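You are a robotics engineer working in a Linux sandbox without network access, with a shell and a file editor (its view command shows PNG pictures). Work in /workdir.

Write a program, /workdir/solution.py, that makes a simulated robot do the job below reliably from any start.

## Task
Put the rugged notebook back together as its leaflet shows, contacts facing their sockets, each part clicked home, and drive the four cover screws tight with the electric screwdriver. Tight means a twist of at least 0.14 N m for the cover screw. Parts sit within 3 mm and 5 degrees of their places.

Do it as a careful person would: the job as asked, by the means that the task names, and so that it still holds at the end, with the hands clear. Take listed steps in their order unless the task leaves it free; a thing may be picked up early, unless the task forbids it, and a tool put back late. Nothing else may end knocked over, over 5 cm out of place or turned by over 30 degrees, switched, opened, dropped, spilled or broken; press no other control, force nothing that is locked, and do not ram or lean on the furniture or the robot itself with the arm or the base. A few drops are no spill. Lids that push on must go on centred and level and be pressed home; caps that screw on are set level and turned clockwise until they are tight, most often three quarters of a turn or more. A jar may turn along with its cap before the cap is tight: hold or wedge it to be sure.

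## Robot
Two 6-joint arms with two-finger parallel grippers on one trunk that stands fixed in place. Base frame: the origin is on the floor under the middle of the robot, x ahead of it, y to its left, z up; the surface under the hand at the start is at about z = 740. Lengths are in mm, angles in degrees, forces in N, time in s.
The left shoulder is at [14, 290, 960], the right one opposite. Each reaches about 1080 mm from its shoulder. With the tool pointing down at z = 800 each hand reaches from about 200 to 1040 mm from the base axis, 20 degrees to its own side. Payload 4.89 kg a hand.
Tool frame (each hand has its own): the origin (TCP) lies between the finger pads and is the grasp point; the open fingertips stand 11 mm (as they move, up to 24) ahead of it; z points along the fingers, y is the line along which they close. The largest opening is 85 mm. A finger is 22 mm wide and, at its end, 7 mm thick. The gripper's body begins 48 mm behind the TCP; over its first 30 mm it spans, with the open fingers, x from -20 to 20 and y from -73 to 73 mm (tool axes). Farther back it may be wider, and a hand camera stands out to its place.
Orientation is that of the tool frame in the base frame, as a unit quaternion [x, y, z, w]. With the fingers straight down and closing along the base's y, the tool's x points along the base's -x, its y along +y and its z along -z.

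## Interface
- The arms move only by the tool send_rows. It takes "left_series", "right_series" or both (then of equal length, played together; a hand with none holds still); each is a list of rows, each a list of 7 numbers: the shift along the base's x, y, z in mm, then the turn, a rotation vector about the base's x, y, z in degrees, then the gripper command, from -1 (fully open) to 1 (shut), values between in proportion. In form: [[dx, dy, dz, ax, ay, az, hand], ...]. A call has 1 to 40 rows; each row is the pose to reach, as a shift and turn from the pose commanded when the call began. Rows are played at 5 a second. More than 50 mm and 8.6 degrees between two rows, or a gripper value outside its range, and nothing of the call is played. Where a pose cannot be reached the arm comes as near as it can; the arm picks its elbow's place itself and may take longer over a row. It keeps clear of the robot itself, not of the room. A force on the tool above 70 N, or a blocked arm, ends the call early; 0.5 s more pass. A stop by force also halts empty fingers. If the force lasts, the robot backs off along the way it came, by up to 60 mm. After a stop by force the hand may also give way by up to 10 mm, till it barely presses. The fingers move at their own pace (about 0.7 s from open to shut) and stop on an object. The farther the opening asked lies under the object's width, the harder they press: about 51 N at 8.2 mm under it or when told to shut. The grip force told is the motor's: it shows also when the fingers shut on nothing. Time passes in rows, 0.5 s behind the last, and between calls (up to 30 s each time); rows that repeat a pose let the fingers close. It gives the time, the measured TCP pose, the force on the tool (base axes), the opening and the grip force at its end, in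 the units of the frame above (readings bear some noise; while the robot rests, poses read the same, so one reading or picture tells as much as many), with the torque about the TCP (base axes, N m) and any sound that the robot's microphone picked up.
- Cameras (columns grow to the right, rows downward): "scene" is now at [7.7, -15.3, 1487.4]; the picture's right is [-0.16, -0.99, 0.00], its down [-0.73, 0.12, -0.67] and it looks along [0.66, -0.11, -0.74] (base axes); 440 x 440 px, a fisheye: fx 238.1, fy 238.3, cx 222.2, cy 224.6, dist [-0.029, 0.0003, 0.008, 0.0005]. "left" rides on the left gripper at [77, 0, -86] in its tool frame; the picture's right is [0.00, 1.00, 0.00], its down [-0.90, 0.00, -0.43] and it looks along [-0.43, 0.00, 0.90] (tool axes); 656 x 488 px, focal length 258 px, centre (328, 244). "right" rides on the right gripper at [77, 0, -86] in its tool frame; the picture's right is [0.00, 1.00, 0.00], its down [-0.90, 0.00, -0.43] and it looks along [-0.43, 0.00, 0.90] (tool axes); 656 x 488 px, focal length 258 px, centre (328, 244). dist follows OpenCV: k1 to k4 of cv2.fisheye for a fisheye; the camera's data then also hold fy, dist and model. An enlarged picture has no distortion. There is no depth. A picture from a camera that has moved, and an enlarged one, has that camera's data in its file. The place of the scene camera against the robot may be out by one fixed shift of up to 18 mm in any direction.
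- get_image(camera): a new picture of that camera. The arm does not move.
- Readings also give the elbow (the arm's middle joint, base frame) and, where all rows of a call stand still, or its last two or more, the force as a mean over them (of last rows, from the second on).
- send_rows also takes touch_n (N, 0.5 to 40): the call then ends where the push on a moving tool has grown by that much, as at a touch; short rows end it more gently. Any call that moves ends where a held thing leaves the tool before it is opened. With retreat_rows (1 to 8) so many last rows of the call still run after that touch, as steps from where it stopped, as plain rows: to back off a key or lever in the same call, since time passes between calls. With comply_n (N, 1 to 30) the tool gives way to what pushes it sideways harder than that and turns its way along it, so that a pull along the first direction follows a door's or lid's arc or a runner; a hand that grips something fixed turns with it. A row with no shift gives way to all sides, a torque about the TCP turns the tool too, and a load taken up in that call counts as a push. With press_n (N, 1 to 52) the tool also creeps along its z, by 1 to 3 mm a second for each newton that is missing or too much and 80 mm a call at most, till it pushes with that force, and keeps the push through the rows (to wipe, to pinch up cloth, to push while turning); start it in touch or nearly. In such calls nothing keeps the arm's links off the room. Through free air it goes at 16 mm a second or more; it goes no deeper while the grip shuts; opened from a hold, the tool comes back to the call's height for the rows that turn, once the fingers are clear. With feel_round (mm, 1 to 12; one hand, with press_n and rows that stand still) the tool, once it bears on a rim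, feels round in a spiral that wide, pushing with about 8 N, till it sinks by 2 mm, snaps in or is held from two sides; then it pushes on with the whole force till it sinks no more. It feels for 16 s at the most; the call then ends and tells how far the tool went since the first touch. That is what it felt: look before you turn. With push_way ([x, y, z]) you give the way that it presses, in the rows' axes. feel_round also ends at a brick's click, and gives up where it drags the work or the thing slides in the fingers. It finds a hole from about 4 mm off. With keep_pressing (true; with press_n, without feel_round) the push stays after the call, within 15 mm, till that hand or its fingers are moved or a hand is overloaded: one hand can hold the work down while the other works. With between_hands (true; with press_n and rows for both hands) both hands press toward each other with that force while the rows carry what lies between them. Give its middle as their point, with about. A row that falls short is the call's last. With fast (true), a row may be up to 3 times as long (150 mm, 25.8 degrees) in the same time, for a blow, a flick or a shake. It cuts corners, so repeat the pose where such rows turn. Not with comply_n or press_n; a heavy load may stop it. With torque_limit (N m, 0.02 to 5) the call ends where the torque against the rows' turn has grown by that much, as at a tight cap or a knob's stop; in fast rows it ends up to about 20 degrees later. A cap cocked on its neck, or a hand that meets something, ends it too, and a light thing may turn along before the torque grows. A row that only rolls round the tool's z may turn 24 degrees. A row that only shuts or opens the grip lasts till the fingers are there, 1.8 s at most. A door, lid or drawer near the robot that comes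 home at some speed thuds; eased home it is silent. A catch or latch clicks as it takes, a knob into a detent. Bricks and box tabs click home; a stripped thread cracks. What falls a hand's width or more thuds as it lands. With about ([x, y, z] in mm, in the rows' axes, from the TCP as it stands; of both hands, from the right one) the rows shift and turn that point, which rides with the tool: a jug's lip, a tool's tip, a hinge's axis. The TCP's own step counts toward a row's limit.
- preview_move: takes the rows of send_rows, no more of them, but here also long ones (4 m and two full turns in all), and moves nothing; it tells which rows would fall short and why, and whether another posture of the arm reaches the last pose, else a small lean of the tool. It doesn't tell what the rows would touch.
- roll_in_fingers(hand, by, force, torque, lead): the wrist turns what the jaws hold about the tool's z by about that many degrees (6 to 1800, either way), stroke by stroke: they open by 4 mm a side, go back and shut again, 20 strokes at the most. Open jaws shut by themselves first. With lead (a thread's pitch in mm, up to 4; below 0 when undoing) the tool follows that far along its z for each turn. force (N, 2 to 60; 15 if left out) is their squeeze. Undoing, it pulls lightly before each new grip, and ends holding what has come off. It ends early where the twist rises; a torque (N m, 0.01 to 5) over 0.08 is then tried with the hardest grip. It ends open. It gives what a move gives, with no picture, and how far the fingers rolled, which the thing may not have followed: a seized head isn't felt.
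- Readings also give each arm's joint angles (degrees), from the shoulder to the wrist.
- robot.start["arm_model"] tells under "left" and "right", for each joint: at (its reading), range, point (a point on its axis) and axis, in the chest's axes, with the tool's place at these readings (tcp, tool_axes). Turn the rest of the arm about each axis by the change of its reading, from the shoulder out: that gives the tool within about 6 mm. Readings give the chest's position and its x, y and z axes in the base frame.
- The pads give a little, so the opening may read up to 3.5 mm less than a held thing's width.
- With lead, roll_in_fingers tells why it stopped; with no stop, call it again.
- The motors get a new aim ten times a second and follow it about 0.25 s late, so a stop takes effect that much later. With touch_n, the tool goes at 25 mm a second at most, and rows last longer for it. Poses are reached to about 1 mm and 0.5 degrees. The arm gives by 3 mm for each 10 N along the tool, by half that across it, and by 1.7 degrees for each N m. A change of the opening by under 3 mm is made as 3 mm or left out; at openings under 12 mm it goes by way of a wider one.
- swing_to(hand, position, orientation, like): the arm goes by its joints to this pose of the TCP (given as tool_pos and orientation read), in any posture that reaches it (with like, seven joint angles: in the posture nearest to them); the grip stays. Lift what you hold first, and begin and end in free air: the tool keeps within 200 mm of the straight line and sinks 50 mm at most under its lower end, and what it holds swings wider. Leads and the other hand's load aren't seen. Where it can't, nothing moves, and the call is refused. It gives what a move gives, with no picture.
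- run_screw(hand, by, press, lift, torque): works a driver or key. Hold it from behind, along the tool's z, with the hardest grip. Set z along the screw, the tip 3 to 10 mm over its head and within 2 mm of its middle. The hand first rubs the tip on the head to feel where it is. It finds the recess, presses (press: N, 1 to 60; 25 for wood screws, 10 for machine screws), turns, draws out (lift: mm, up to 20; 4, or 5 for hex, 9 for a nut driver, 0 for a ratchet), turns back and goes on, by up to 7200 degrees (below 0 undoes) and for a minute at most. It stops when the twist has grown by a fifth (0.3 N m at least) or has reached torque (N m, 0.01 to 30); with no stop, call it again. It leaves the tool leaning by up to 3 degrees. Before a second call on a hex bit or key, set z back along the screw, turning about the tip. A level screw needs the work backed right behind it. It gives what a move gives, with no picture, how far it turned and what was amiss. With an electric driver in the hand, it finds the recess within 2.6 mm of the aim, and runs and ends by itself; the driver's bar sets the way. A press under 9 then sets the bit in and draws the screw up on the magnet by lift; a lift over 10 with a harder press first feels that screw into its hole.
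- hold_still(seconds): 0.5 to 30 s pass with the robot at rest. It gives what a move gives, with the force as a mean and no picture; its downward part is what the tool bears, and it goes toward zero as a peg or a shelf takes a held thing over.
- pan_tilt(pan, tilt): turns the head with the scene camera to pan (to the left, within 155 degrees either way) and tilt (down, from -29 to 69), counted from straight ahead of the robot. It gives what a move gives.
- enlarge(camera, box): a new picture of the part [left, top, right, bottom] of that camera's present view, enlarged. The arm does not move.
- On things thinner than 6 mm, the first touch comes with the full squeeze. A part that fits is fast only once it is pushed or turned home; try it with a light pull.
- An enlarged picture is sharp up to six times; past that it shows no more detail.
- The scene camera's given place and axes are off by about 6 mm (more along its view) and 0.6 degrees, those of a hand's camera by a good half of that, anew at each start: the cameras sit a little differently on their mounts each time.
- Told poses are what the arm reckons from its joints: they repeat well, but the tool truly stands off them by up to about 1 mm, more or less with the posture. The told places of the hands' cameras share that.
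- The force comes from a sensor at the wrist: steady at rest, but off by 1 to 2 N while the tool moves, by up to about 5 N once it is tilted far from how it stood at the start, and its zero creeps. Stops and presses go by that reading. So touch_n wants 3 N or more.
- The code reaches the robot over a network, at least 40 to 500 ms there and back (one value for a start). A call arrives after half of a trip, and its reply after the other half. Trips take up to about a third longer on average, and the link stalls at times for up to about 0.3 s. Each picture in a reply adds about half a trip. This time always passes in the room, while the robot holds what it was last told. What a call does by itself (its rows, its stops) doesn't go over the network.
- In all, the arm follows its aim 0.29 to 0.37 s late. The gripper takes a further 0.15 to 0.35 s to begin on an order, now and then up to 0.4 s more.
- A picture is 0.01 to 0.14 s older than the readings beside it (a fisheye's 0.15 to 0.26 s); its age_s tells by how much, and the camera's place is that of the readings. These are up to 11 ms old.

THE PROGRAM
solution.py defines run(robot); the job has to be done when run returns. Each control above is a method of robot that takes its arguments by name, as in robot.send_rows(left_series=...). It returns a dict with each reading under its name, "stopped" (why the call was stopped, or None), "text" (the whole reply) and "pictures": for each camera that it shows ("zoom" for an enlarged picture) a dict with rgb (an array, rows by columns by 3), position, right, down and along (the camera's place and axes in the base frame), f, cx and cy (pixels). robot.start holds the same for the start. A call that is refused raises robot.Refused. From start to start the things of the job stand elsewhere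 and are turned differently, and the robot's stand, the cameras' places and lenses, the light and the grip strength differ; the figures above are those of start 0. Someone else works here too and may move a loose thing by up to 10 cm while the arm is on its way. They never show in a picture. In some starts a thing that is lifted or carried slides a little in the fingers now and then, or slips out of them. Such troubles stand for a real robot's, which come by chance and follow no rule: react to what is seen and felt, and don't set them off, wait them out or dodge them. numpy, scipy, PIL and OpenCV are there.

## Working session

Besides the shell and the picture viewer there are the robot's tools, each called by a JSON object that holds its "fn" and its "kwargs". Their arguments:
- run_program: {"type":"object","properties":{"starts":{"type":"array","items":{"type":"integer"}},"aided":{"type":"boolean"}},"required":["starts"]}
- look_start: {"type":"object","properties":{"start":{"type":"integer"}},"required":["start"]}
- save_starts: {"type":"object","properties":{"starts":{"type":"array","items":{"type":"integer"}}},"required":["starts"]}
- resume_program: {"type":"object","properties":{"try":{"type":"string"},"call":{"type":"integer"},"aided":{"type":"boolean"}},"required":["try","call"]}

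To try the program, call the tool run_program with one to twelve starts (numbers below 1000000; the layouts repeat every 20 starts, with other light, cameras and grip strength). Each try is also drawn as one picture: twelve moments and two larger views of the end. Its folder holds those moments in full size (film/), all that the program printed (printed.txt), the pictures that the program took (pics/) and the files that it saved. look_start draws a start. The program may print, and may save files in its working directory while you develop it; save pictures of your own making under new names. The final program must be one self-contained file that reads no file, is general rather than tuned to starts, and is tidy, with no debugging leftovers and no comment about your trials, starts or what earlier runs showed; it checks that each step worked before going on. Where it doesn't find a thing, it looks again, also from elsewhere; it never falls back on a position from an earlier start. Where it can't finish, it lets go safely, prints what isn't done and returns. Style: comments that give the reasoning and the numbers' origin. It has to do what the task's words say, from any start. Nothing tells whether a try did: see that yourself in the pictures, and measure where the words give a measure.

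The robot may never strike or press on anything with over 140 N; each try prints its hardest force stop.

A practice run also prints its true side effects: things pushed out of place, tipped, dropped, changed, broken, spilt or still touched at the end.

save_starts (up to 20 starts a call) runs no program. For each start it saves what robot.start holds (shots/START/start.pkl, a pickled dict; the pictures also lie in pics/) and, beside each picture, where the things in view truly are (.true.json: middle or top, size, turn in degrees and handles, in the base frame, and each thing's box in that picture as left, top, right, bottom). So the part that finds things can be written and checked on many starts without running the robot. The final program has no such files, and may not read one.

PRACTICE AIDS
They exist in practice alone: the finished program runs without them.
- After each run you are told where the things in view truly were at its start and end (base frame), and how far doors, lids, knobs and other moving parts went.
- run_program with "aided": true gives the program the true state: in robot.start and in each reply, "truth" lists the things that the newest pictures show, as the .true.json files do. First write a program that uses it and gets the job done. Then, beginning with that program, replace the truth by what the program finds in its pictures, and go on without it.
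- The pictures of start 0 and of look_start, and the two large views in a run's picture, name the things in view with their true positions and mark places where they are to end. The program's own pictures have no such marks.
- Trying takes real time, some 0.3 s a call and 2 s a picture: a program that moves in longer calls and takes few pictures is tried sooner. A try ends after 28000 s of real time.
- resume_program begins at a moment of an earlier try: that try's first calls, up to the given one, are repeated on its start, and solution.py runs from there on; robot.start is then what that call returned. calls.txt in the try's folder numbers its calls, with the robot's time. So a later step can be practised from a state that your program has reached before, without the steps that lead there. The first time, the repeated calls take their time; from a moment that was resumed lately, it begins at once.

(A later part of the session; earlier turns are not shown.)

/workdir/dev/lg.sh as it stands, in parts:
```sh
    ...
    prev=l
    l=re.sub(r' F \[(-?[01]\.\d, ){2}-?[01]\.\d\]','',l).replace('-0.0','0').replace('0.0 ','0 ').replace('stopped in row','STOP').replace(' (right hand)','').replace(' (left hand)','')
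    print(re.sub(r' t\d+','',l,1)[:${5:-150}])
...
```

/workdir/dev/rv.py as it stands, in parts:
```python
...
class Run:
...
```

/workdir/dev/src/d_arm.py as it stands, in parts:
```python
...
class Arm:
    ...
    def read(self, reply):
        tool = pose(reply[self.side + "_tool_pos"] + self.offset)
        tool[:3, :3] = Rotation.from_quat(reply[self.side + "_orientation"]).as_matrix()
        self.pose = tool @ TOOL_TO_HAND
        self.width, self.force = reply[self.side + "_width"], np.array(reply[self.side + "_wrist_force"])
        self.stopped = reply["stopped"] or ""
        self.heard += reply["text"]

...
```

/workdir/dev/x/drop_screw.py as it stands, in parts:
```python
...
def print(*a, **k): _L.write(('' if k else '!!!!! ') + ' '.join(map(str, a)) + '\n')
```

```bash
cd /workdir && n=$(grep -B1 "battery slipped" runs/048_start108/log.txt | head -1 | sed 's/^#\([0-9]*\).*/\1/'); echo $n; awk -v a=$((n-3)) -v b=$((n+75)) '/^#/{k=substr($1,2)+0} k>=a&&k<=b' runs/048_start108/log.txt | grep -v "search\| enlarge \|choose" | sed 's/stopped in row/STOP/; s/the force on the tool changed by as much.*//' | cut -c1-175
```

```text
95
#92 t179 l r10 {'touch_n': 4.0} [463.9 313.3 765.0 -0.1 -0.2 88.4] F [-1.0, 0.4, -0.1] w 68.4  
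#93 t181 l r4  [463.8 313.3 765.1 -0.0 -0.2 88.4] F [-0.6, 0.1, -0.7] w 54.0  
#94 t183 l r3  [463.8 313.3 831.6 -0.1 -0.2 88.4] F [-1.2, 0.5, -3.6] w 54.0  
#95 t186 l r31  [508.0 203.3 831.8 -0.4 0.1 44.7] F [-0.4, 0.9, -0.7] w 35.6 STOP 10 (left hand): the held thing left the tool; the comma 
!!!!! Trouble in fitting the battery: the battery slipped out of the fingers.
#96 t187 l r1  [508.0 203.4 831.7 -0.3 0.1 44.8] F [0.0, 0.9, -0.9] w 0.0  
#97 t190 l r10  [429.5 559.9 1050.0 0.0 0.1 -0.1] F [0.0, -0.4, -0.2] w 0.0  
#98 t193 r r11  [565.7 -134.0 1028.5 0.0 0.2 0.0] F [-0.9, 0.0, 0.5] w 85.1  
    settle_pose notebook@589.2 -134.8 740.0 0.0 0.0 -0.2 -> Fit(589.6 -135.0 740.3 -0.1 0.1 -0.2 s0.89 v1.00) 0.0s
    locate notebook@589.6 -135.0 740.3 -0.1 0.1 -0.2 ->  0.2s
===== 3 fitting the battery call 99
#100 t197 r r11  [429.8 -559.9 1049.9 0.1 0.2 0.0] F [-0.7, -0.1, 0.5] w 85.1  
#101 t200 l r10  [520.4 203.1 893.2 -0.0 -0.2 -0.1] F [-1.1, 0.6, 0.2] w 85.1  
    settle_pose battery@507.8 203.2 806.9 -0.3 0.2 134.3 -> Fit(547.0 182.2 740.0 -0.0 -0.1 1.0 s0.47 v1.00) 0.1s
    settle_pose battery@507.8 203.2 806.9 -0.3 0.2 134.3 -> Fit(539.4 176.6 760.5 -12.9 -0.9 -4.1 s0.50 v1.00) 0.1s
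    settle_pose battery@507.8 203.2 806.9 -0.3 0.2 134.3 -> Fit(492.0 236.9 780.2 -0.0 0.0 -178.9 s0.27 v1.00) 0.1s
    settle_pose battery@507.8 203.2 806.9 -0.3 0.2 134.3 -> Fit(539.5 176.5 760.4 -13.3 -0.8 -4.3 s0.49 v1.00) 0.1s
    settle_pose battery@507.8 203.2 806.9 -0.3 0.2 134.3 -> Fit(497.4 259.5 739.8 -0.0 -0.1 -178.9 s0.90 v1.00) 0.0s
#104 t203 l r3  [510.0 259.5 893.3 -0.1 -0.3 -0.1] F [-0.7, -0.6, -0.2] w 85.1  
    settle_pose battery@507.8 203.2 806.9 -0.3 0.2 134.3 -> Fit(497.5 259.8 739.8 -0.0 -0.0 -178.9 s0.95 v1.00) 0.0s
    locate battery@497.5 259.8 739.8 -0.0 -0.0 -178.9 ->  1.0s
#106 t207 l r12  [497.2 259.4 831.8 -0.3 -0.0 -89.0] F [-0.7, 0.4, 0.0] w 68.4  
#107 t209 l r2  [497.5 259.3 809.4 -0.3 -0.2 -89.0] F [-0.7, 0.3, 0.8] w 68.4  
    settle_pose battery@497.5 259.8 739.8 -0.0 -0.0 -178.9 -> Fit(497.4 259.7 740.0 -0.1 -0.1 -178.9 s0.96 v1.00) 0.0s
      fit pick Fit(497.4 259.6 740.0 -0.1 -0.1 -178.9 s0.97 v1.00) d 0.0 0.1 -0.1 0.0 0.0 0.0
#109 t210 l r2  [497.4 259.6 781.3 -0.2 -0.5 -89.0] F [-0.5, 0.0, 4.8] w 70.0  
#110 t213 l r10 {'touch_n': 4.0} [497.9 259.1 775.2 -0.2 -0.3 -89.1] F [-0.7, -0.7, 3.2] w 70.4 STOP 6 (left hand): 
!!!!! Trouble in fitting the battery: the fingers came down on something beside the battery.
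#111 t214 l r2  [497.1 260.2 830.9 -0.1 0.2 -88.5] F [-0.9, -0.3, -0.1] w 68.4  
#112 t218 l r13  [428.9 560.5 1048.8 -0.7 0.1 0.3] F [-0.4, -0.1, -0.7] w 68.4  
#113 t219 l r2  [431.0 560.6 1050.4 -0.1 0.2 -0.2] F [-1.0, -0.3, -0.8] w 68.4  
#114 t222 r r11  [565.7 -133.9 1028.4 0.0 0.2 0.0] F [-0.8, 0.0, 0.8] w 85.1  
    settle_pose notebook@589.2 -134.8 740.0 0.0 0.0 -0.2 -> Fit(589.4 -135.2 740.4 -0.1 0.1 -0.2 s0.91 v1.00) 0.0s
    locate notebook@589.4 -135.2 740.4 -0.1 0.1 -0.2 ->  0.2s
===== 3 fitting the battery call 115
#116 t226 r r11  [429.8 -559.7 1050.2 0.1 0.2 0.0] F [-0.6, 1.2, 1.8] w 85.1  
#117 t229 l r9  [511.0 260.5 893.6 0.0 0.2 -0.2] F [-1.1, 0.1, 0.1] w 85.1  
    settle_pose battery@497.4 259.7 740.0 -0.1 -0.1 -178.9 -> Fit(492.3 259.3 740.0 -0.0 0.0 -178.1 s0.91 v1.00) 0.0s
    locate battery@492.3 259.3 740.0 -0.0 0.0 -178.1 ->  0.1s
#119 t233 l r11  [492.8 259.4 832.3 -0.1 0.1 -88.1] F [-0.8, 0.4, -0.4] w 0.0  
#120 t234 l r2  [492.7 259.4 809.5 -0.1 0.1 -88.1] F [-1.2, -0.1, -0.2] w 0.0  
#121 t236 l r2  [492.8 259.4 789.6 -0.1 0.1 -88.1] F [-1.1, -0.4, -0.4] w 0.0  
#122 t239 l r31 {'touch_n': 4.0} [492.2 259.2 780.8 -0.2 -0.0 -88.1] F [0.3, -0.2, 1.3] w 0.0 STOP 13 (left hand): the force on the tool changed by as muc 
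#123 t243 l r15 {'press_n': 15} [489.0 275.1 781.0 -0.2 -0.4 -88.1] F [-1.4, -11.0, 13.7] w 0.0  
#124 t244 l r2  [487.3 278.9 819.6 0.1 -0.2 -88.1] F [-0.5, 0.4, -0.3] w 0.0  
    drag left battery@487.6 278.7 740.0 -0.0 0.0 -178.1 -> None 0.0s
#125 t246 l r1  [487.1 279.0 831.4 0.1 -0.2 -88.1] F [-1.4, -0.2, -0.4] w 0.0  
#126 t249 l r12  [500.9 278.6 893.1 -0.1 -0.2 -0.1] F [-0.9, 0.2, -1.9] w 85.1  
    settle_pose battery@487.6 278.7 740.0 -0.0 0.0 -178.1 -> Fit(492.1 259.1 739.7 -0.0 -0.0 -178.1 s0.92 v1.00) 0.0s
    locate battery@492.1 259.1 739.7 -0.0 -0.0 -178.1 ->  0.1s
#128 t253 l r11  [492.4 258.9 832.1 -0.1 -0.1 -88.2] F [0.3, 0.3, 0.0] w 68.4  
#129 t254 l r2  [492.2 258.8 809.3 -0.1 -0.1 -88.1] F [0.1, 0.1, -0.3] w 68.4  
    settle_pose battery@492.1 259.1 739.7 -0.0 -0.0 -178.1 -> Fit(492.2 259.1 739.7 -0.1 0.0 -178.1 s0.89 v1.00) 0.0s
      fit pick Fit(492.2 259.2 739.9 -0.2 -0.0 -178.1 s0.88 v1.00) d -0.1 -0.1 0.1 0.1 0.0 0.0
#131 t256 l r2  [492.8 258.7 781.1 -0.1 -0.4 -88.1] F [-1.5, -0.1, 3.4] w 69.7  
#132 t258 l r2  [491.8 258.9 779.0 0.2 0.0 -88.1] F [-1.3, 0.8, 3.1] w 69.1  
#133 t260 l r10 {'touch_n': 4.0} [492.5 260.0 775.0 -0.3 0.2 -88.1] F [-1.9, 0.2, 1.4] w 69.1 STOP 7 (left hand): 
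!!!!! Trouble in fitting the battery: the fingers came down on something beside the battery.
#134 t261 l r2  [492.0 259.9 831.0 -0.3 0.5 -88.5] F [-1.3, -0.2, -1.6] w 68.4  
#135 t264 l r12  [429.6 559.5 1049.7 -0.6 0.1 -0.2] F [-0.4, 0.4, -0.3] w 68.4  
#136 t268 r r11  [565.2 -134.1 1028.7 0.0 0.2 0.0] F [-1.3, -0.5, 1.0] w 85.1  
    settle_pose notebook@589.2 -134.8 740.0 0.0 0.0 -0.2 -> Fit(589.4 -135.0 740.2 -0.1 0.1 -0.2 s0.91 v1.00) 0.0s
    locate notebook@589.4 -135.0 740.2 -0.1 0.1 -0.2 ->  0.2s
===== 3 fitting the battery call 137
#138 t272 r r11  [429.3 -559.4 1050.5 0.1 0.2 0.0] F [-0.7, -0.5, 1.2] w 85.1  
#139 t274 l r9  [504.6 258.6 892.8 -0.3 -0.1 -0.3] F [-1.0, 1.5, -0.1] w 85.1  
    settle_pose battery@492.2 259.1 739.7 -0.1 0.0 -178.1 -> Fit(491.0 259.0 739.9 -0.1 -0.0 -178.1 s0.88 v1.00) 0.0s
    locate battery@491.0 259.0 739.9 -0.1 -0.0 -178.1 ->  0.2s
#141 t278 l r11  [491.3 258.6 831.7 -0.2 0.4 -88.4] F [-0.7, -0.5, -0.1] w 0.0  
#142 t280 l r2  [490.7 258.7 808.0 -0.2 0.4 -88.4] F [-0.2, 0.1, 0.0] w 0.0  
#143 t281 l r2  [490.8 258.6 788.4 -0.2 0.4 -88.4] F [-1.2, 0.7, 0.4] w 0.0  
#144 t284 l r31 {'touch_n': 4.0} [491.0 259.0 780.8 0.3 -0.2 -88.4] F [0.0, 0.7, 0.2] w 0.0 STOP 13 (left hand): the force on the tool changed by as muc 
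#145 t288 l r15 {'press_n': 15} [476.7 260.7 780.8 0.0 -1.0 -88.2] F [10.1, 0.6, 14.7] w 0.0  
#146 t290 l r2  [471.3 260.9 819.4 0.2 0.0 -88.2] F [-0.7, 0.2, -0.8] w 0.0  
    drag left battery@471.1 261.1 739.9 -0.1 -0.0 -178.1 -> None 0.0s
#147 t291 l r1  [470.9 260.9 831.4 0.2 0.0 -88.2] F [-0.4, -0.7, -1.2] w 0.0  
#148 t294 l r12  [484.4 261.6 892.8 0.3 -0.1 0.1] F [-0.5, 0.3, -0.9] w 85.1  
    settle_pose battery@471.1 261.1 739.9 -0.1 -0.0 -178.1 -> Fit(491.2 259.2 739.8 -0.1 -0.0 -178.1 s0.91 v1.00) 0.0s
    locate battery@491.2 259.2 739.8 -0.1 -0.0 -178.1 ->  0.1s
#150 t298 l r11  [491.2 259.6 831.6 0.1 0.1 -88.2] F [-0.4, 0.8, 0.2] w 68.0  
#151 t300 l r2  [491.1 259.4 809.1 0.1 0.1 -88.1] F [-1.3, -0.1, -0.3] w 68.0  
    settle_pose battery@491.2 259.2 739.8 -0.1 -0.0 -178.1 -> Fit(491.0 259.2 740.1 -0.1 -0.1 -178.1 s0.91 v1.00) 0.0s
      fit pick Fit(491.0 259.1 740.0 -0.1 -0.1 -178.1 s0.91 v1.00) d 0.0 0.0 -0.1 0.0 0.0 0.0
#153 t302 l r2  [491.0 259.8 780.3 -0.2 -0.0 -88.1] F [-2.1, 0.8, 2.4] w 68.8  
#154 t304 l r10 {'touch_n': 4.0} [490.3 258.9 769.6 -0.1 -0.4 -87.9] F [-2.5, 0.5, 2.4] w 68.8 STOP 9 (left hand): 
#155 t305 l r1  [490.1 258.9 773.6 -0.1 -0.4 -88.1] F [-2.8, 0.0, 1.5] w 68.8  
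#156 t309 l r4  [490.3 258.6 780.6 -0.0 0.2 -88.1] F [-8.3, 0.0, 20.7] w 0.0  
#157 t312 l r4  [490.3 258.6 780.7 -0.0 0.2 -87.9] F [-0.9, 0.1, -0.9] w 68.4  
!!!!! Trouble in fitting the battery: the fingers did not close on the battery.
#158 t314 l r2  [491.0 258.5 832.2 0.0 -0.2 -87.9] F [-0.2, 0.6, -0.8] w 68.4  
#159 t317 l r12  [430.2 559.5 1049.9 -0.3 0.0 -0.5] F [-0.7, -0.5, -0.6] w 68.4  
#160 t320 r r11  [565.2 -133.9 1028.8 0.0 0.2 0.0] F [-0.3, 0.4, 0.7] w 85.1  
    settle_pose notebook@589.2 -134.8 740.0 0.0 0.0 -0.2 -> Fit(589.4 -134.9 740.2 -0.1 0.1 -0.2 s0.93 v1.00) 0.0s
    locate notebook@589.4 -134.9 740.2 -0.1 0.1 -0.2 ->  0.2s
===== 3 fitting the battery call 161
#162 t324 r r11  [429.7 -559.3 1050.7 0.1 0.2 0.0] F [-0.5, -0.2, 0.3] w 85.1  
#163 t327 l r9  [504.4 259.7 893.1 -0.2 0.1 -0.2] F [-1.2, 0.3, -0.4] w 85.1  
    settle_pose battery@491.0 259.2 740.1 -0.1 -0.1 -178.1 -> Fit(503.6 259.5 740.0 -0.1 -0.0 -178.1 s0.90 v1.00) 0.0s
    locate battery@503.6 259.5 740.0 -0.1 -0.0 -178.1 ->  0.2s
#165 t331 l r11  [504.4 259.5 831.9 0.1 0.4 -88.2] F [-1.2, -0.6, 0.1] w 68.4  
#166 t332 l r2  [504.4 259.6 809.7 -0.1 0.4 -88.1] F [-0.5, 0.4, 0.3] w 68.4  
    settle_pose battery@503.6 259.5 740.0 -0.1 -0.0 -178.1 -> Fit(503.6 259.5 740.0 -0.1 -0.0 -178.0 s0.89 v1.00) 0.0s
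      fit pick Fit(503.6 259.6 740.0 -0.2 -0.1 -178.0 s0.89 v1.00) d -0.0 -0.1 0.1 0.1 0.1 0.0
#168 t334 l r2  [505.2 260.0 782.3 -0.1 -0.2 -87.9] F [-0.2, 1.7, 5.7] w 69.1  
#169 t336 l r2  [502.4 259.1 778.0 -0.1 0.2 -88.4] F [-1.5, 0.5, 2.5] w 68.4  
#170 t337 l r2  [503.3 259.6 780.8 -0.2 -0.1 -88.2] F [-1.4, -0.2, 2.4] w 68.4  
```

```bash
cd /workdir && for r in $(grep -l "screw slipped" runs/0[0-4]*/log.txt | xargs grep -L INJECT | xargs -n1 dirname); do echo == $r; grep -B3 -A3 "screw slipped" $r/log.txt | grep "^#" | grep -v enlarge| cut -c1-140 | sed 's/F \[[^]]*\]//'; done | head -90
```

```text
== runs/033_start10
#277 t573 r r4  [701.4 -188.5 831.7 -0.3 0.1 -0.1]  w 8.8  
#278 t574 r r3  [701.5 -188.0 799.5 -0.3 0.1 -0.1]  w 0.0  
#279 t576 r r1  [701.2 -187.4 832.6 -0.3 0.2 -0.1]  w 0.0  
#280 t578 r r8  [516.0 -36.4 1029.6 -0.3 0.1 -0.1]  w 84.8  ['heard: thud']
== runs/039_start10
#190 t400 r r3  [706.3 -129.1 790.3 0.3 -0.3 90.2]  w 8.8  
#191 t401 r r2  [706.3 -129.1 832.4 0.3 -0.3 90.1]  w 8.8  
#192 t406 r r20  [441.9 47.7 831.9 -0.6 -0.6 0.1]  w 0.0  
#193 t408 r r1  [441.9 47.7 831.9 -0.6 -0.6 0.2]  w 0.0  
#194 t410 r r6  [516.1 -36.0 1029.4 -0.0 0.2 0.2]  w 85.2  ['heard: thud']
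== runs/041_start38
#211 t377 r r3  [877.2 -335.7 790.7 -0.1 0.3 0.2]  w 8.9  
#212 t378 r r2  [876.6 -335.8 832.0 -0.1 0.3 0.2]  w 8.2  
#213 t381 r r14  [590.7 -102.2 832.1 -0.1 0.3 0.2]  w 0.0  
#214 t384 r r6  [669.8 -185.3 1030.6 0.3 0.3 0.2]  w 85.1  ['heard: thud']
#243 t426 r r2  [877.7 -366.6 832.0 -0.2 -0.3 -0.1]  w 8.9  
#244 t428 r r4  [772.8 -366.9 831.5 -0.2 -0.3 -0.1]  w 8.9  
#245 t431 r r10  [772.7 -102.4 831.9 -0.2 -0.3 -0.1]  w 1.7  
#246 t432 r r1  [772.9 -102.9 832.1 -0.2 -0.3 -0.1]  w 1.7  
#247 t434 r r6  [669.6 -185.2 1030.3 0.1 -0.3 0.1]  w 85.1  ['heard: thud']
== runs/048_start104
#176 t295 r r3  [880.6 -188.0 790.9 0.2 0.3 -0.1]  w 9.1  
#177 t296 r r2  [880.8 -188.1 831.6 0.2 0.3 -0.1]  w 6.8  
#178 t300 r r13  [593.0 -3.1 832.2 0.6 0.6 -0.6]  w 6.5  
#179 t302 r r6  [665.5 -85.2 1029.3 0.1 0.0 0.3]  w 84.7  ['heard: thud']
== runs/048_start107
#180 t311 r r3  [669.2 -96.0 790.9 0.1 -0.1 -0.0]  w 8.9  
#181 t312 r r2  [669.4 -95.8 832.7 0.2 -0.1 -0.0]  w 8.9  
#182 t316 r r13  [391.1 98.8 832.0 0.2 -0.1 -0.0]  w 3.1  
#183 t318 r r6  [467.1 14.3 1029.0 0.1 0.2 0.0]  w 85.2  ['heard: thud, thud']
== runs/048_start110
#176 t295 r r3  [697.7 -218.3 790.6 -0.1 -0.1 0.3]  w 8.7  
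#177 t296 r r2  [697.6 -218.3 832.9 -0.1 -0.1 0.3]  w 8.7  
#178 t300 r r14  [441.0 47.1 832.7 -0.1 -0.0 0.3]  w 3.0  
#179 t302 r r6  [516.4 -35.3 1028.5 -0.2 0.1 0.3]  w 85.1  ['heard: thud']
```

```bash
cd /workdir && cp solution.py dev/solution_048.py && cat > solution.py <<'E'
import numpy as np
def run(robot):
    s=robot.start; print(s['right_width'], s['right_grip_force'], s['right_tool_pos'], s['text'][-300:].replace('\n',' | ')[-120:])
    r=robot.enlarge(camera='right',box=[273,195,383,277])
    r=robot.enlarge(camera='right',box=[246,150,410,272])
    print([ (t['name'],t['centre'],t.get('yaw'),t.get('tilt')) for t in r.get('truth',[]) if 'screw'==t['name'].split()[-1]])
    r=robot.hold_still(seconds=2); print(r['right_width'])
E
grep -n "^18[0-3]\|^ *18[0-3]" runs/048_start107/calls.txt | cut -c1-100;  grep -n "^ *19[0-3]" runs/039_start10/calls.txt | cut -c1-100
```

```text
180:180 310.8 s send_rows
181:181 312.0 s send_rows
182:182 315.5 s send_rows
183:183 317.5 s send_rows
190:190 399.6 s send_rows
191:191 401.1 s send_rows
192:192 406.4 s send_rows
193:193 407.7 s send_rows
```

{"fn": "resume_program", "kwargs": {"try": "048_start107", "call": 182, "aided": true}}

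```text
start 107: the program ran to its end; ended at 318 s after 3 calls; force stops 0; side effects: lap screw is still touched; picture: runs/049_start107/film.png
truly, at the start (base frame, mm): short memory module middle [673.0, 323.0, 756.0], turned -70.0 degrees; tabbed hard disk middle [642.0, 462.0, 749.0], turned -97.0 degrees; flat battery pack middle [381.0, 441.0, 748.0], turned 89.0 degrees; modular optical drive middle [498.0, 405.0, 771.0], turned -173.0 degrees; vented base cover middle [442.0, -250.0, 747.0], turned -12.0 degrees; cover screw middle [670.0, -97.0, 752.0], turned -105.0 degrees; cover screw middle [662.0, -126.0, 752.0], turned -105.0 degrees; cover screw middle [654.0, -155.0, 752.0], turned -105.0 degrees; cover screw middle [647.0, -184.0, 752.0], turned -105.0 degrees; blue screw stand middle [658.0, -140.0, 745.0], turned -105.0 degrees; leaflet middle [834.0, 267.0, 873.0], turned -91.0 degrees; electric cross screwdriver middle [674.0, 103.0, 899.0], turned -90.0 degrees; foam rib middle [673.0, 323.0, 747.0], turned -70.0 degrees; yellow power plug middle [695.0, -445.0, 745.0], turned -90.0 degrees; way bar (green end pushed in: it drives in; red: o middle [670.0, 103.0, 848.0], slid to 5.0 (shut -5.0, open 5.0); yellow power lead middle [590.0, -505.0, 743.0]
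truly, at the end (base frame, mm): short memory module middle [438.0, 72.0, 766.0], turned -90.0 degrees; tabbed hard disk middle [440.0, -16.0, 767.0], turned -90.0 degrees; modular optical drive middle [491.0, 188.0, 772.0], turned 180.0 degrees; vented base cover middle [490.0, 15.0, 784.0], turned -90.0 degrees; cover screw middle [389.0, 98.0, 863.0], turned -102.0 degrees; cover screw middle [647.0, -184.0, 752.0], turned -105.0 degrees; rugged notebook middle [490.0, 80.0, 765.0], turned -90.0 degrees; way bar (green end pushed in: it drives in; red: o middle [670.0, 103.0, 848.0], slid to 5.0 (shut -5.0, open 5.0); electric cross screwdriver shaft middle [675.0, 103.0, 795.0], turned to 0.0 degrees (shut 0.0, open 360.0); tool block middle [676.0, 103.0, 775.0], turned -90.0 degrees; electric cross screwdriver middle [674.0, 103.0, 899.0], turned -90.0 degrees; boot stick middle [370.0, 660.0, 767.0], turned -90.0 degrees; cooler fan middle [440.0, 605.0, 748.0], turned -90.0 degrees; stick holder middle [370.0, 660.0, 747.0], turned -90.0 degrees; heat sink middle [580.0, 605.0, 760.0], turned -90.0 degrees; foam block middle [498.0, 408.0, 749.0], turned -83.0 degrees
truly, parts that move: way bar (green end pushed in: it drives in; red: o slides from -5 (shut) to 5 (open) mm: 5 at the start, 5 to 5 on the way, 5 at the end; electric cross screwdriver shaft turns from 0 (shut) to 360 (open) degrees: 0 at the start, 0 to 0 on the way, 0 at the end
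3.1 47.3 [391.7, 98.9, 832.0] tion: [0.1, -0.0, 960.0] | chest axes: [[1.0, 0.0, 0.0], [0.0, 1.0, 0.0], [0.0, 0.0, 1.0]] | head pan, tilt: [0.0, 50.0]
[('cover screw', [389.0, 98.0, 863.0], -101.0, 19), ('cover screw', [662.0, -126.0, 752.0], -105.0, 0), ('cover screw', [654.0, -155.0, 752.0], -105.0, 0), ('cover screw', [647.0, -184.0, 752.0], -105.0, 0)]
3.1
```

{"fn": "resume_program", "kwargs": {"try": "039_start10", "call": 192, "aided": true}}

```text
start 10: the program ran to its end; ended at 411 s after 3 calls; force stops 0; side effects: lap screw is still touched; picture: runs/050_start10/film.png
truly, at the start (base frame, mm): short memory module middle [742.0, 193.0, 756.0], turned -58.0 degrees; tabbed hard disk middle [714.0, 447.0, 749.0], turned -176.0 degrees; flat battery pack middle [419.0, 370.0, 748.0], turned -93.0 degrees; modular optical drive middle [552.0, 319.0, 771.0], turned 165.0 degrees; vented base cover middle [520.0, -297.0, 747.0], turned -88.0 degrees; cover screw middle [707.0, -128.0, 752.0], turned -96.0 degrees; cover screw middle [704.0, -158.0, 752.0], turned -96.0 degrees; cover screw middle [701.0, -188.0, 752.0], turned -96.0 degrees; cover screw middle [698.0, -218.0, 752.0], turned -96.0 degrees; foam block middle [553.0, 321.0, 749.0], turned -105.0 degrees; electric cross screwdriver middle [740.0, -23.0, 899.0], turned -82.0 degrees; way bar (green end pushed in: it drives in; red: o middle [735.0, -24.0, 848.0], slid to 5.0 (shut -5.0, open 5.0); blue screw stand middle [702.0, -173.0, 745.0], turned -96.0 degrees; foam rib middle [742.0, 193.0, 747.0], turned -58.0 degrees; electric cross screwdriver shaft middle [741.0, -23.0, 795.0], turned to 0.0 degrees (shut 0.0, open 360.0); rugged notebook middle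 [540.0, 30.0, 765.0], turned -90.0 degrees
truly, at the end (base frame, mm): short memory module middle [488.0, 22.0, 766.0], turned -90.0 degrees; tabbed hard disk middle [490.0, -66.0, 767.0], turned -90.0 degrees; flat battery pack middle [596.0, -36.0, 766.0], turned -90.0 degrees; modular optical drive middle [541.0, 137.0, 772.0], turned 180.0 degrees; vented base cover middle [540.0, -35.0, 784.0], turned -90.0 degrees; cover screw middle [445.0, 48.0, 862.0], turned 169.0 degrees; cover screw middle [704.0, -158.0, 752.0], turned -96.0 degrees; cover screw middle [701.0, -188.0, 752.0], turned -96.0 degrees; cover screw middle [698.0, -218.0, 752.0], turned -96.0 degrees; rugged notebook middle [540.0, 30.0, 765.0], turned -90.0 degrees; boot stick middle [420.0, 610.0, 767.0], turned -90.0 degrees; way bar (green end pushed in: it drives in; red: o middle [735.0, -24.0, 848.0], slid to 5.0 (shut -5.0, open 5.0); foam block middle [553.0, 321.0, 749.0], turned -105.0 degrees; stick holder middle [420.0, 610.0, 747.0], turned -90.0 degrees; cooler fan middle [490.0, 555.0, 748.0], turned -90.0 degrees; electric cross screwdriver shaft middle [741.0, -23.0, 795.0], turned to 0.0 degrees (shut 0.0, open 360.0)
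truly, parts that move: way bar (green end pushed in: it drives in; red: o slides from -5 (shut) to 5 (open) mm: 5 at the start, 5 to 5 on the way, 5 at the end; electric cross screwdriver shaft turns from 0 (shut) to 360 (open) degrees: 0 at the start, 0 to 0 on the way, 0 at the end
0.0 51.9 [441.8, 47.6, 831.8] [0.1, 0.2, 960.0] | chest axes: [[1.0, 0.0, -0.0001], [0.0, 1.0, 0.0], [0.0001, 0.0, 1.0]] | head pan, tilt: [0.0, 49.9]
[('cover screw', [445.0, 48.0, 862.0], 169.0, 17), ('cover screw', [704.0, -158.0, 752.0], -96.0, 0), ('cover screw', [701.0, -188.0, 752.0], -96.0, 0), ('cover screw', [698.0, -218.0, 752.0], -96.0, 0)]
0.0
```

{"fn": "resume_program", "kwargs": {"try": "048_start104", "call": 178, "aided": true}}

```text
start 104: the program ran to its end; ended at 302 s after 3 calls; force stops 0; side effects: lap screw is still touched; picture: runs/051_start104/film.png
truly, at the start (base frame, mm): short memory module middle [848.0, 222.0, 756.0], turned -73.0 degrees; tabbed hard disk middle [763.0, 394.0, 749.0], turned -176.0 degrees; flat battery pack middle [584.0, 313.0, 748.0], turned -95.0 degrees; modular optical drive middle [710.0, 252.0, 771.0], turned 178.0 degrees; vented base cover middle [653.0, -355.0, 747.0], turned -25.0 degrees; cover screw middle [880.0, -186.0, 752.0], turned -99.0 degrees; cover screw middle [875.0, -216.0, 752.0], turned -99.0 degrees; cover screw middle [871.0, -246.0, 752.0], turned -99.0 degrees; cover screw middle [866.0, -275.0, 752.0], turned -99.0 degrees; foam rib middle [848.0, 222.0, 747.0], turned -73.0 degrees; rugged notebook middle [690.0, -20.0, 765.0], turned -90.0 degrees; cooler fan middle [640.0, 505.0, 748.0], turned -90.0 degrees; heat sink middle [780.0, 505.0, 760.0], turned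 -90.0 degrees; blue screw stand middle [873.0, -231.0, 745.0], turned -99.0 degrees; electric cross screwdriver middle [884.0, -36.0, 899.0], turned -70.0 degrees; boot stick middle [570.0, 560.0, 767.0], turned -90.0 degrees
truly, at the end (base frame, mm): short memory module middle [638.0, -28.0, 766.0], turned -90.0 degrees; tabbed hard disk middle [640.0, -116.0, 767.0], turned -90.0 degrees; flat battery pack middle [746.0, -86.0, 766.0], turned -90.0 degrees; modular optical drive middle [691.0, 88.0, 772.0], turned 180.0 degrees; vented base cover middle [690.0, -85.0, 784.0], turned -90.0 degrees; cover screw middle [593.0, -3.0, 847.0], turned -106.0 degrees; cover screw middle [875.0, -216.0, 752.0], turned -99.0 degrees; cover screw middle [871.0, -246.0, 752.0], turned -99.0 degrees; cover screw middle [866.0, -275.0, 752.0], turned -99.0 degrees; rugged notebook middle [690.0, -20.0, 765.0], turned -90.0 degrees; way bar (green end pushed in: it drives in; red: o middle [879.0, -38.0, 848.0], slid to 5.0 (shut -5.0, open 5.0); foam block middle [710.0, 255.0, 749.0], turned -92.0 degrees; tool block middle [884.0, -36.0, 775.0], turned -70.0 degrees; electric cross screwdriver middle [884.0, -36.0, 899.0], turned -70.0 degrees; boot stick middle [570.0, 560.0, 767.0], turned -90.0 degrees; stick holder middle [570.0, 560.0, 747.0], turned -90.0 degrees
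truly, parts that move: way bar (green end pushed in: it drives in; red: o slides from -5 (shut) to 5 (open) mm: 5 at the start, 5 to 5 on the way, 5 at the end; electric cross screwdriver shaft turns from 0 (shut) to 360 (open) degrees: 0 at the start, 0 to 0 on the way, 0 at the end
6.5 64.6 [593.0, -2.9, 832.7] ion: [0.1, -0.1, 960.2] | chest axes: [[1.0, 0.0, 0.0], [0.0, 1.0, 0.0], [0.0, 0.0, 1.0]] | head pan, tilt: [-0.1, 50.0]
[('cover screw', [593.0, -3.0, 847.0], -106.0, 6), ('cover screw', [875.0, -216.0, 752.0], -99.0, 0), ('cover screw', [871.0, -246.0, 752.0], -99.0, 0), ('cover screw', [866.0, -275.0, 752.0], -99.0, 0)]
6.5
```

```bash
cd /workdir && awk -v a=170 -v b=205 '/^#/{k=substr($1,2)+0} k>=a&&k<=b' runs/048_start108/log.txt | grep -v "search\| enlarge \|choose\|locate" | sed 's/stopped in row/STOP/; s/the force on the tool changed by as much.*//' | cut -c1-260; cd dev;  cat > /tmp/v1.py <<'E'
exec(open('rv.py').read())
from PIL import Image
ims=[]
r=Run('048_start108')
for n in (105,108,164,167): ims.append(cv2.resize(np.array(Image.open(r.files[n]).convert('RGB')),(656,488)))
Image.fromarray(np.vstack([np.hstack(ims[:2]),np.hstack(ims[2:4])])).save('/tmp/m1.png')
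E
python3 /tmp/v1.py
```

```text
#170 t337 l r2  [503.3 259.6 780.8 -0.2 -0.1 -88.2] F [-1.4, -0.2, 2.4] w 68.4  
#171 t340 l r10 {'touch_n': 4.0} [503.9 260.1 768.6 -0.2 -0.3 -88.2] F [-1.6, 0.5, 1.4] w 68.8 STOP 10 (left hand): the force on the tool changed by as muc 
#172 t341 l r1  [503.7 259.8 772.8 -0.2 -0.3 -88.2] F [-1.9, 0.2, 1.0] w 68.8  
#173 t343 l r4  [505.3 259.4 782.2 -0.1 -0.9 -88.1] F [0.9, 0.1, 2.0] w 0.0 STOP 1 (left hand): the force on the tool passed its limit at 120 N (the readings are from after the stop); the commanded pose is now the measured one 
#174 t345 l r4  [505.2 259.7 780.5 0.1 -0.9 -88.1] F [-1.0, 0.2, -0.6] w 68.0  
!!!!! Trouble in fitting the battery: the fingers did not close on the battery.
#175 t347 l r2  [505.1 259.7 829.7 0.0 -1.0 -88.1] F [-1.4, -0.4, -1.0] w 68.0  
#176 t350 l r12  [429.4 560.5 1047.8 -0.1 0.0 -0.1] F [-0.1, -0.5, -0.5] w 68.0  
#177 t352 l r2  [430.4 559.4 1050.1 -0.1 0.0 -0.1] F [-0.9, -0.2, -0.4] w 68.0  
#178 t355 r r11  [565.6 -134.3 1028.9 0.0 0.2 0.0] F [-1.1, -0.2, 1.5] w 85.1  
    settle_pose notebook@589.2 -134.8 740.0 0.0 0.0 -0.2 -> Fit(589.3 -135.0 740.3 -0.1 0.1 -0.2 s0.92 v1.00) 0.0s
===== 3 fitting the battery call 179
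#180 t359 r r11  [429.5 -559.5 1050.7 0.1 0.2 0.0] F [-1.4, 0.4, 0.4] w 85.1  
#181 t361 l r9  [517.4 259.6 893.2 0.0 0.1 -0.1] F [-0.8, 0.9, -0.5] w 85.1  
    settle_pose battery@503.6 259.5 740.0 -0.1 -0.0 -178.0 -> Fit(510.9 259.3 739.8 -0.1 -0.0 -178.3 s0.95 v1.00) 0.0s
#183 t365 l r11  [511.6 258.8 832.0 -0.2 -0.1 -88.1] F [-0.8, -0.1, -0.3] w 0.0  
#184 t367 l r2  [511.6 258.8 809.0 -0.2 -0.1 -88.1] F [-0.8, -0.3, 0.3] w 0.0  
#185 t368 l r2  [511.7 258.6 788.8 -0.2 -0.1 -88.1] F [-0.6, -0.5, 0.3] w 0.0  
#186 t371 l r31 {'touch_n': 4.0} [510.6 259.6 780.8 0.2 -0.1 -88.5] F [0.0, -0.1, 0.9] w 0.0 STOP 12 (left hand): the force on the tool changed by as muc 
#187 t375 l r15 {'press_n': 15} [526.2 269.2 780.6 -0.0 0.2 -88.7] F [-8.6, -3.0, 12.0] w 0.0  
#188 t377 l r2  [527.4 270.3 821.4 0.2 -0.1 -88.5] F [-0.9, 0.4, -0.9] w 0.0  
    drag left battery@528.0 269.6 739.8 -0.1 -0.0 -178.3 -> None 0.0s
#189 t378 l r1  [527.3 270.1 831.9 0.3 -0.2 -88.6] F [-0.9, -0.3, -0.9] w 0.0  
#190 t381 l r12  [541.4 270.0 893.6 0.2 -0.1 0.1] F [-1.2, -0.2, -1.3] w 85.1  
    settle_pose battery@528.0 269.6 739.8 -0.1 -0.0 -178.3 -> Fit(510.6 259.4 740.0 -0.1 -0.0 -178.3 s0.95 v1.00) 0.0s
#192 t385 l r11  [510.7 258.9 831.9 0.0 0.0 -88.4] F [-0.9, 0.5, -0.6] w 68.4  
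#193 t386 l r2  [510.9 258.6 809.9 0.0 0.0 -88.2] F [-0.8, -0.1, -0.3] w 68.4  
    settle_pose battery@510.6 259.4 740.0 -0.1 -0.0 -178.3 -> Fit(510.7 259.4 740.0 -0.2 -0.0 -178.3 s0.95 v1.00) 0.0s
      fit pick Fit(510.7 259.5 740.0 -0.2 -0.1 -178.3 s0.96 v1.00) d -0.0 -0.1 0.0 0.1 0.1 -0.0
#195 t388 l r2  [510.6 259.7 780.7 0.0 -0.2 -88.2] F [-2.1, 1.0, 2.7] w 68.4  
#196 t391 l r10 {'touch_n': 4.0} [511.0 259.1 766.5 -0.6 -0.1 -88.2] F [-1.5, 0.5, 1.4] w 68.4 STOP 10 (left hand): the force on the tool changed by as muc 
#197 t393 l r1  [511.0 259.0 770.3 -0.6 -0.1 -88.4] F [-1.1, -0.1, 0.5] w 68.4  
#198 t395 l r4  [510.8 259.2 770.7 -0.6 -0.3 -88.4] F [-0.5, 0.1, -0.9] w 54.0  
#199 t397 l r3  [511.1 259.2 831.5 -0.6 -0.3 -88.2] F [-0.5, 0.0, -3.7] w 54.0  
#200 t404 l r31  [623.5 -70.4 831.7 0.2 0.4 60.8] F [-0.9, 0.5, -2.6] w 54.0  
#201 t406 l r7  [645.2 -134.6 831.8 0.4 0.2 89.7] F [-1.4, 0.7, -2.7] w 54.0  
    true_grip left battery -> [-0.3 0.8 31.0 0.3 0.1 90.1] s0.99 d -0.5 -0.3 -0.2 0.2 -0.1 -0.2
      fit see_notebook Fit(589.6 -134.8 739.9 -0.0 -0.0 -0.2 s0.69 v0.95) d 0.4 -0.0 -0.1 -0.0 -0.0 0.1
    see_notebook left -> [589.6 -134.8 739.9 -0.0 -0.0 -0.2] 0.1s
#204 t409 l r3  [645.7 -134.5 801.3 0.4 0.2 89.7] F [-0.6, -0.2, -2.1] w 54.0  
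#205 t411 l r12 {'touch_n': 4.0} [645.0 -134.6 794.7 0.4 -0.1 90.2] F [-0.4, -0.5, -3.0] w 54.0 STOP 8 (left hand): 
```

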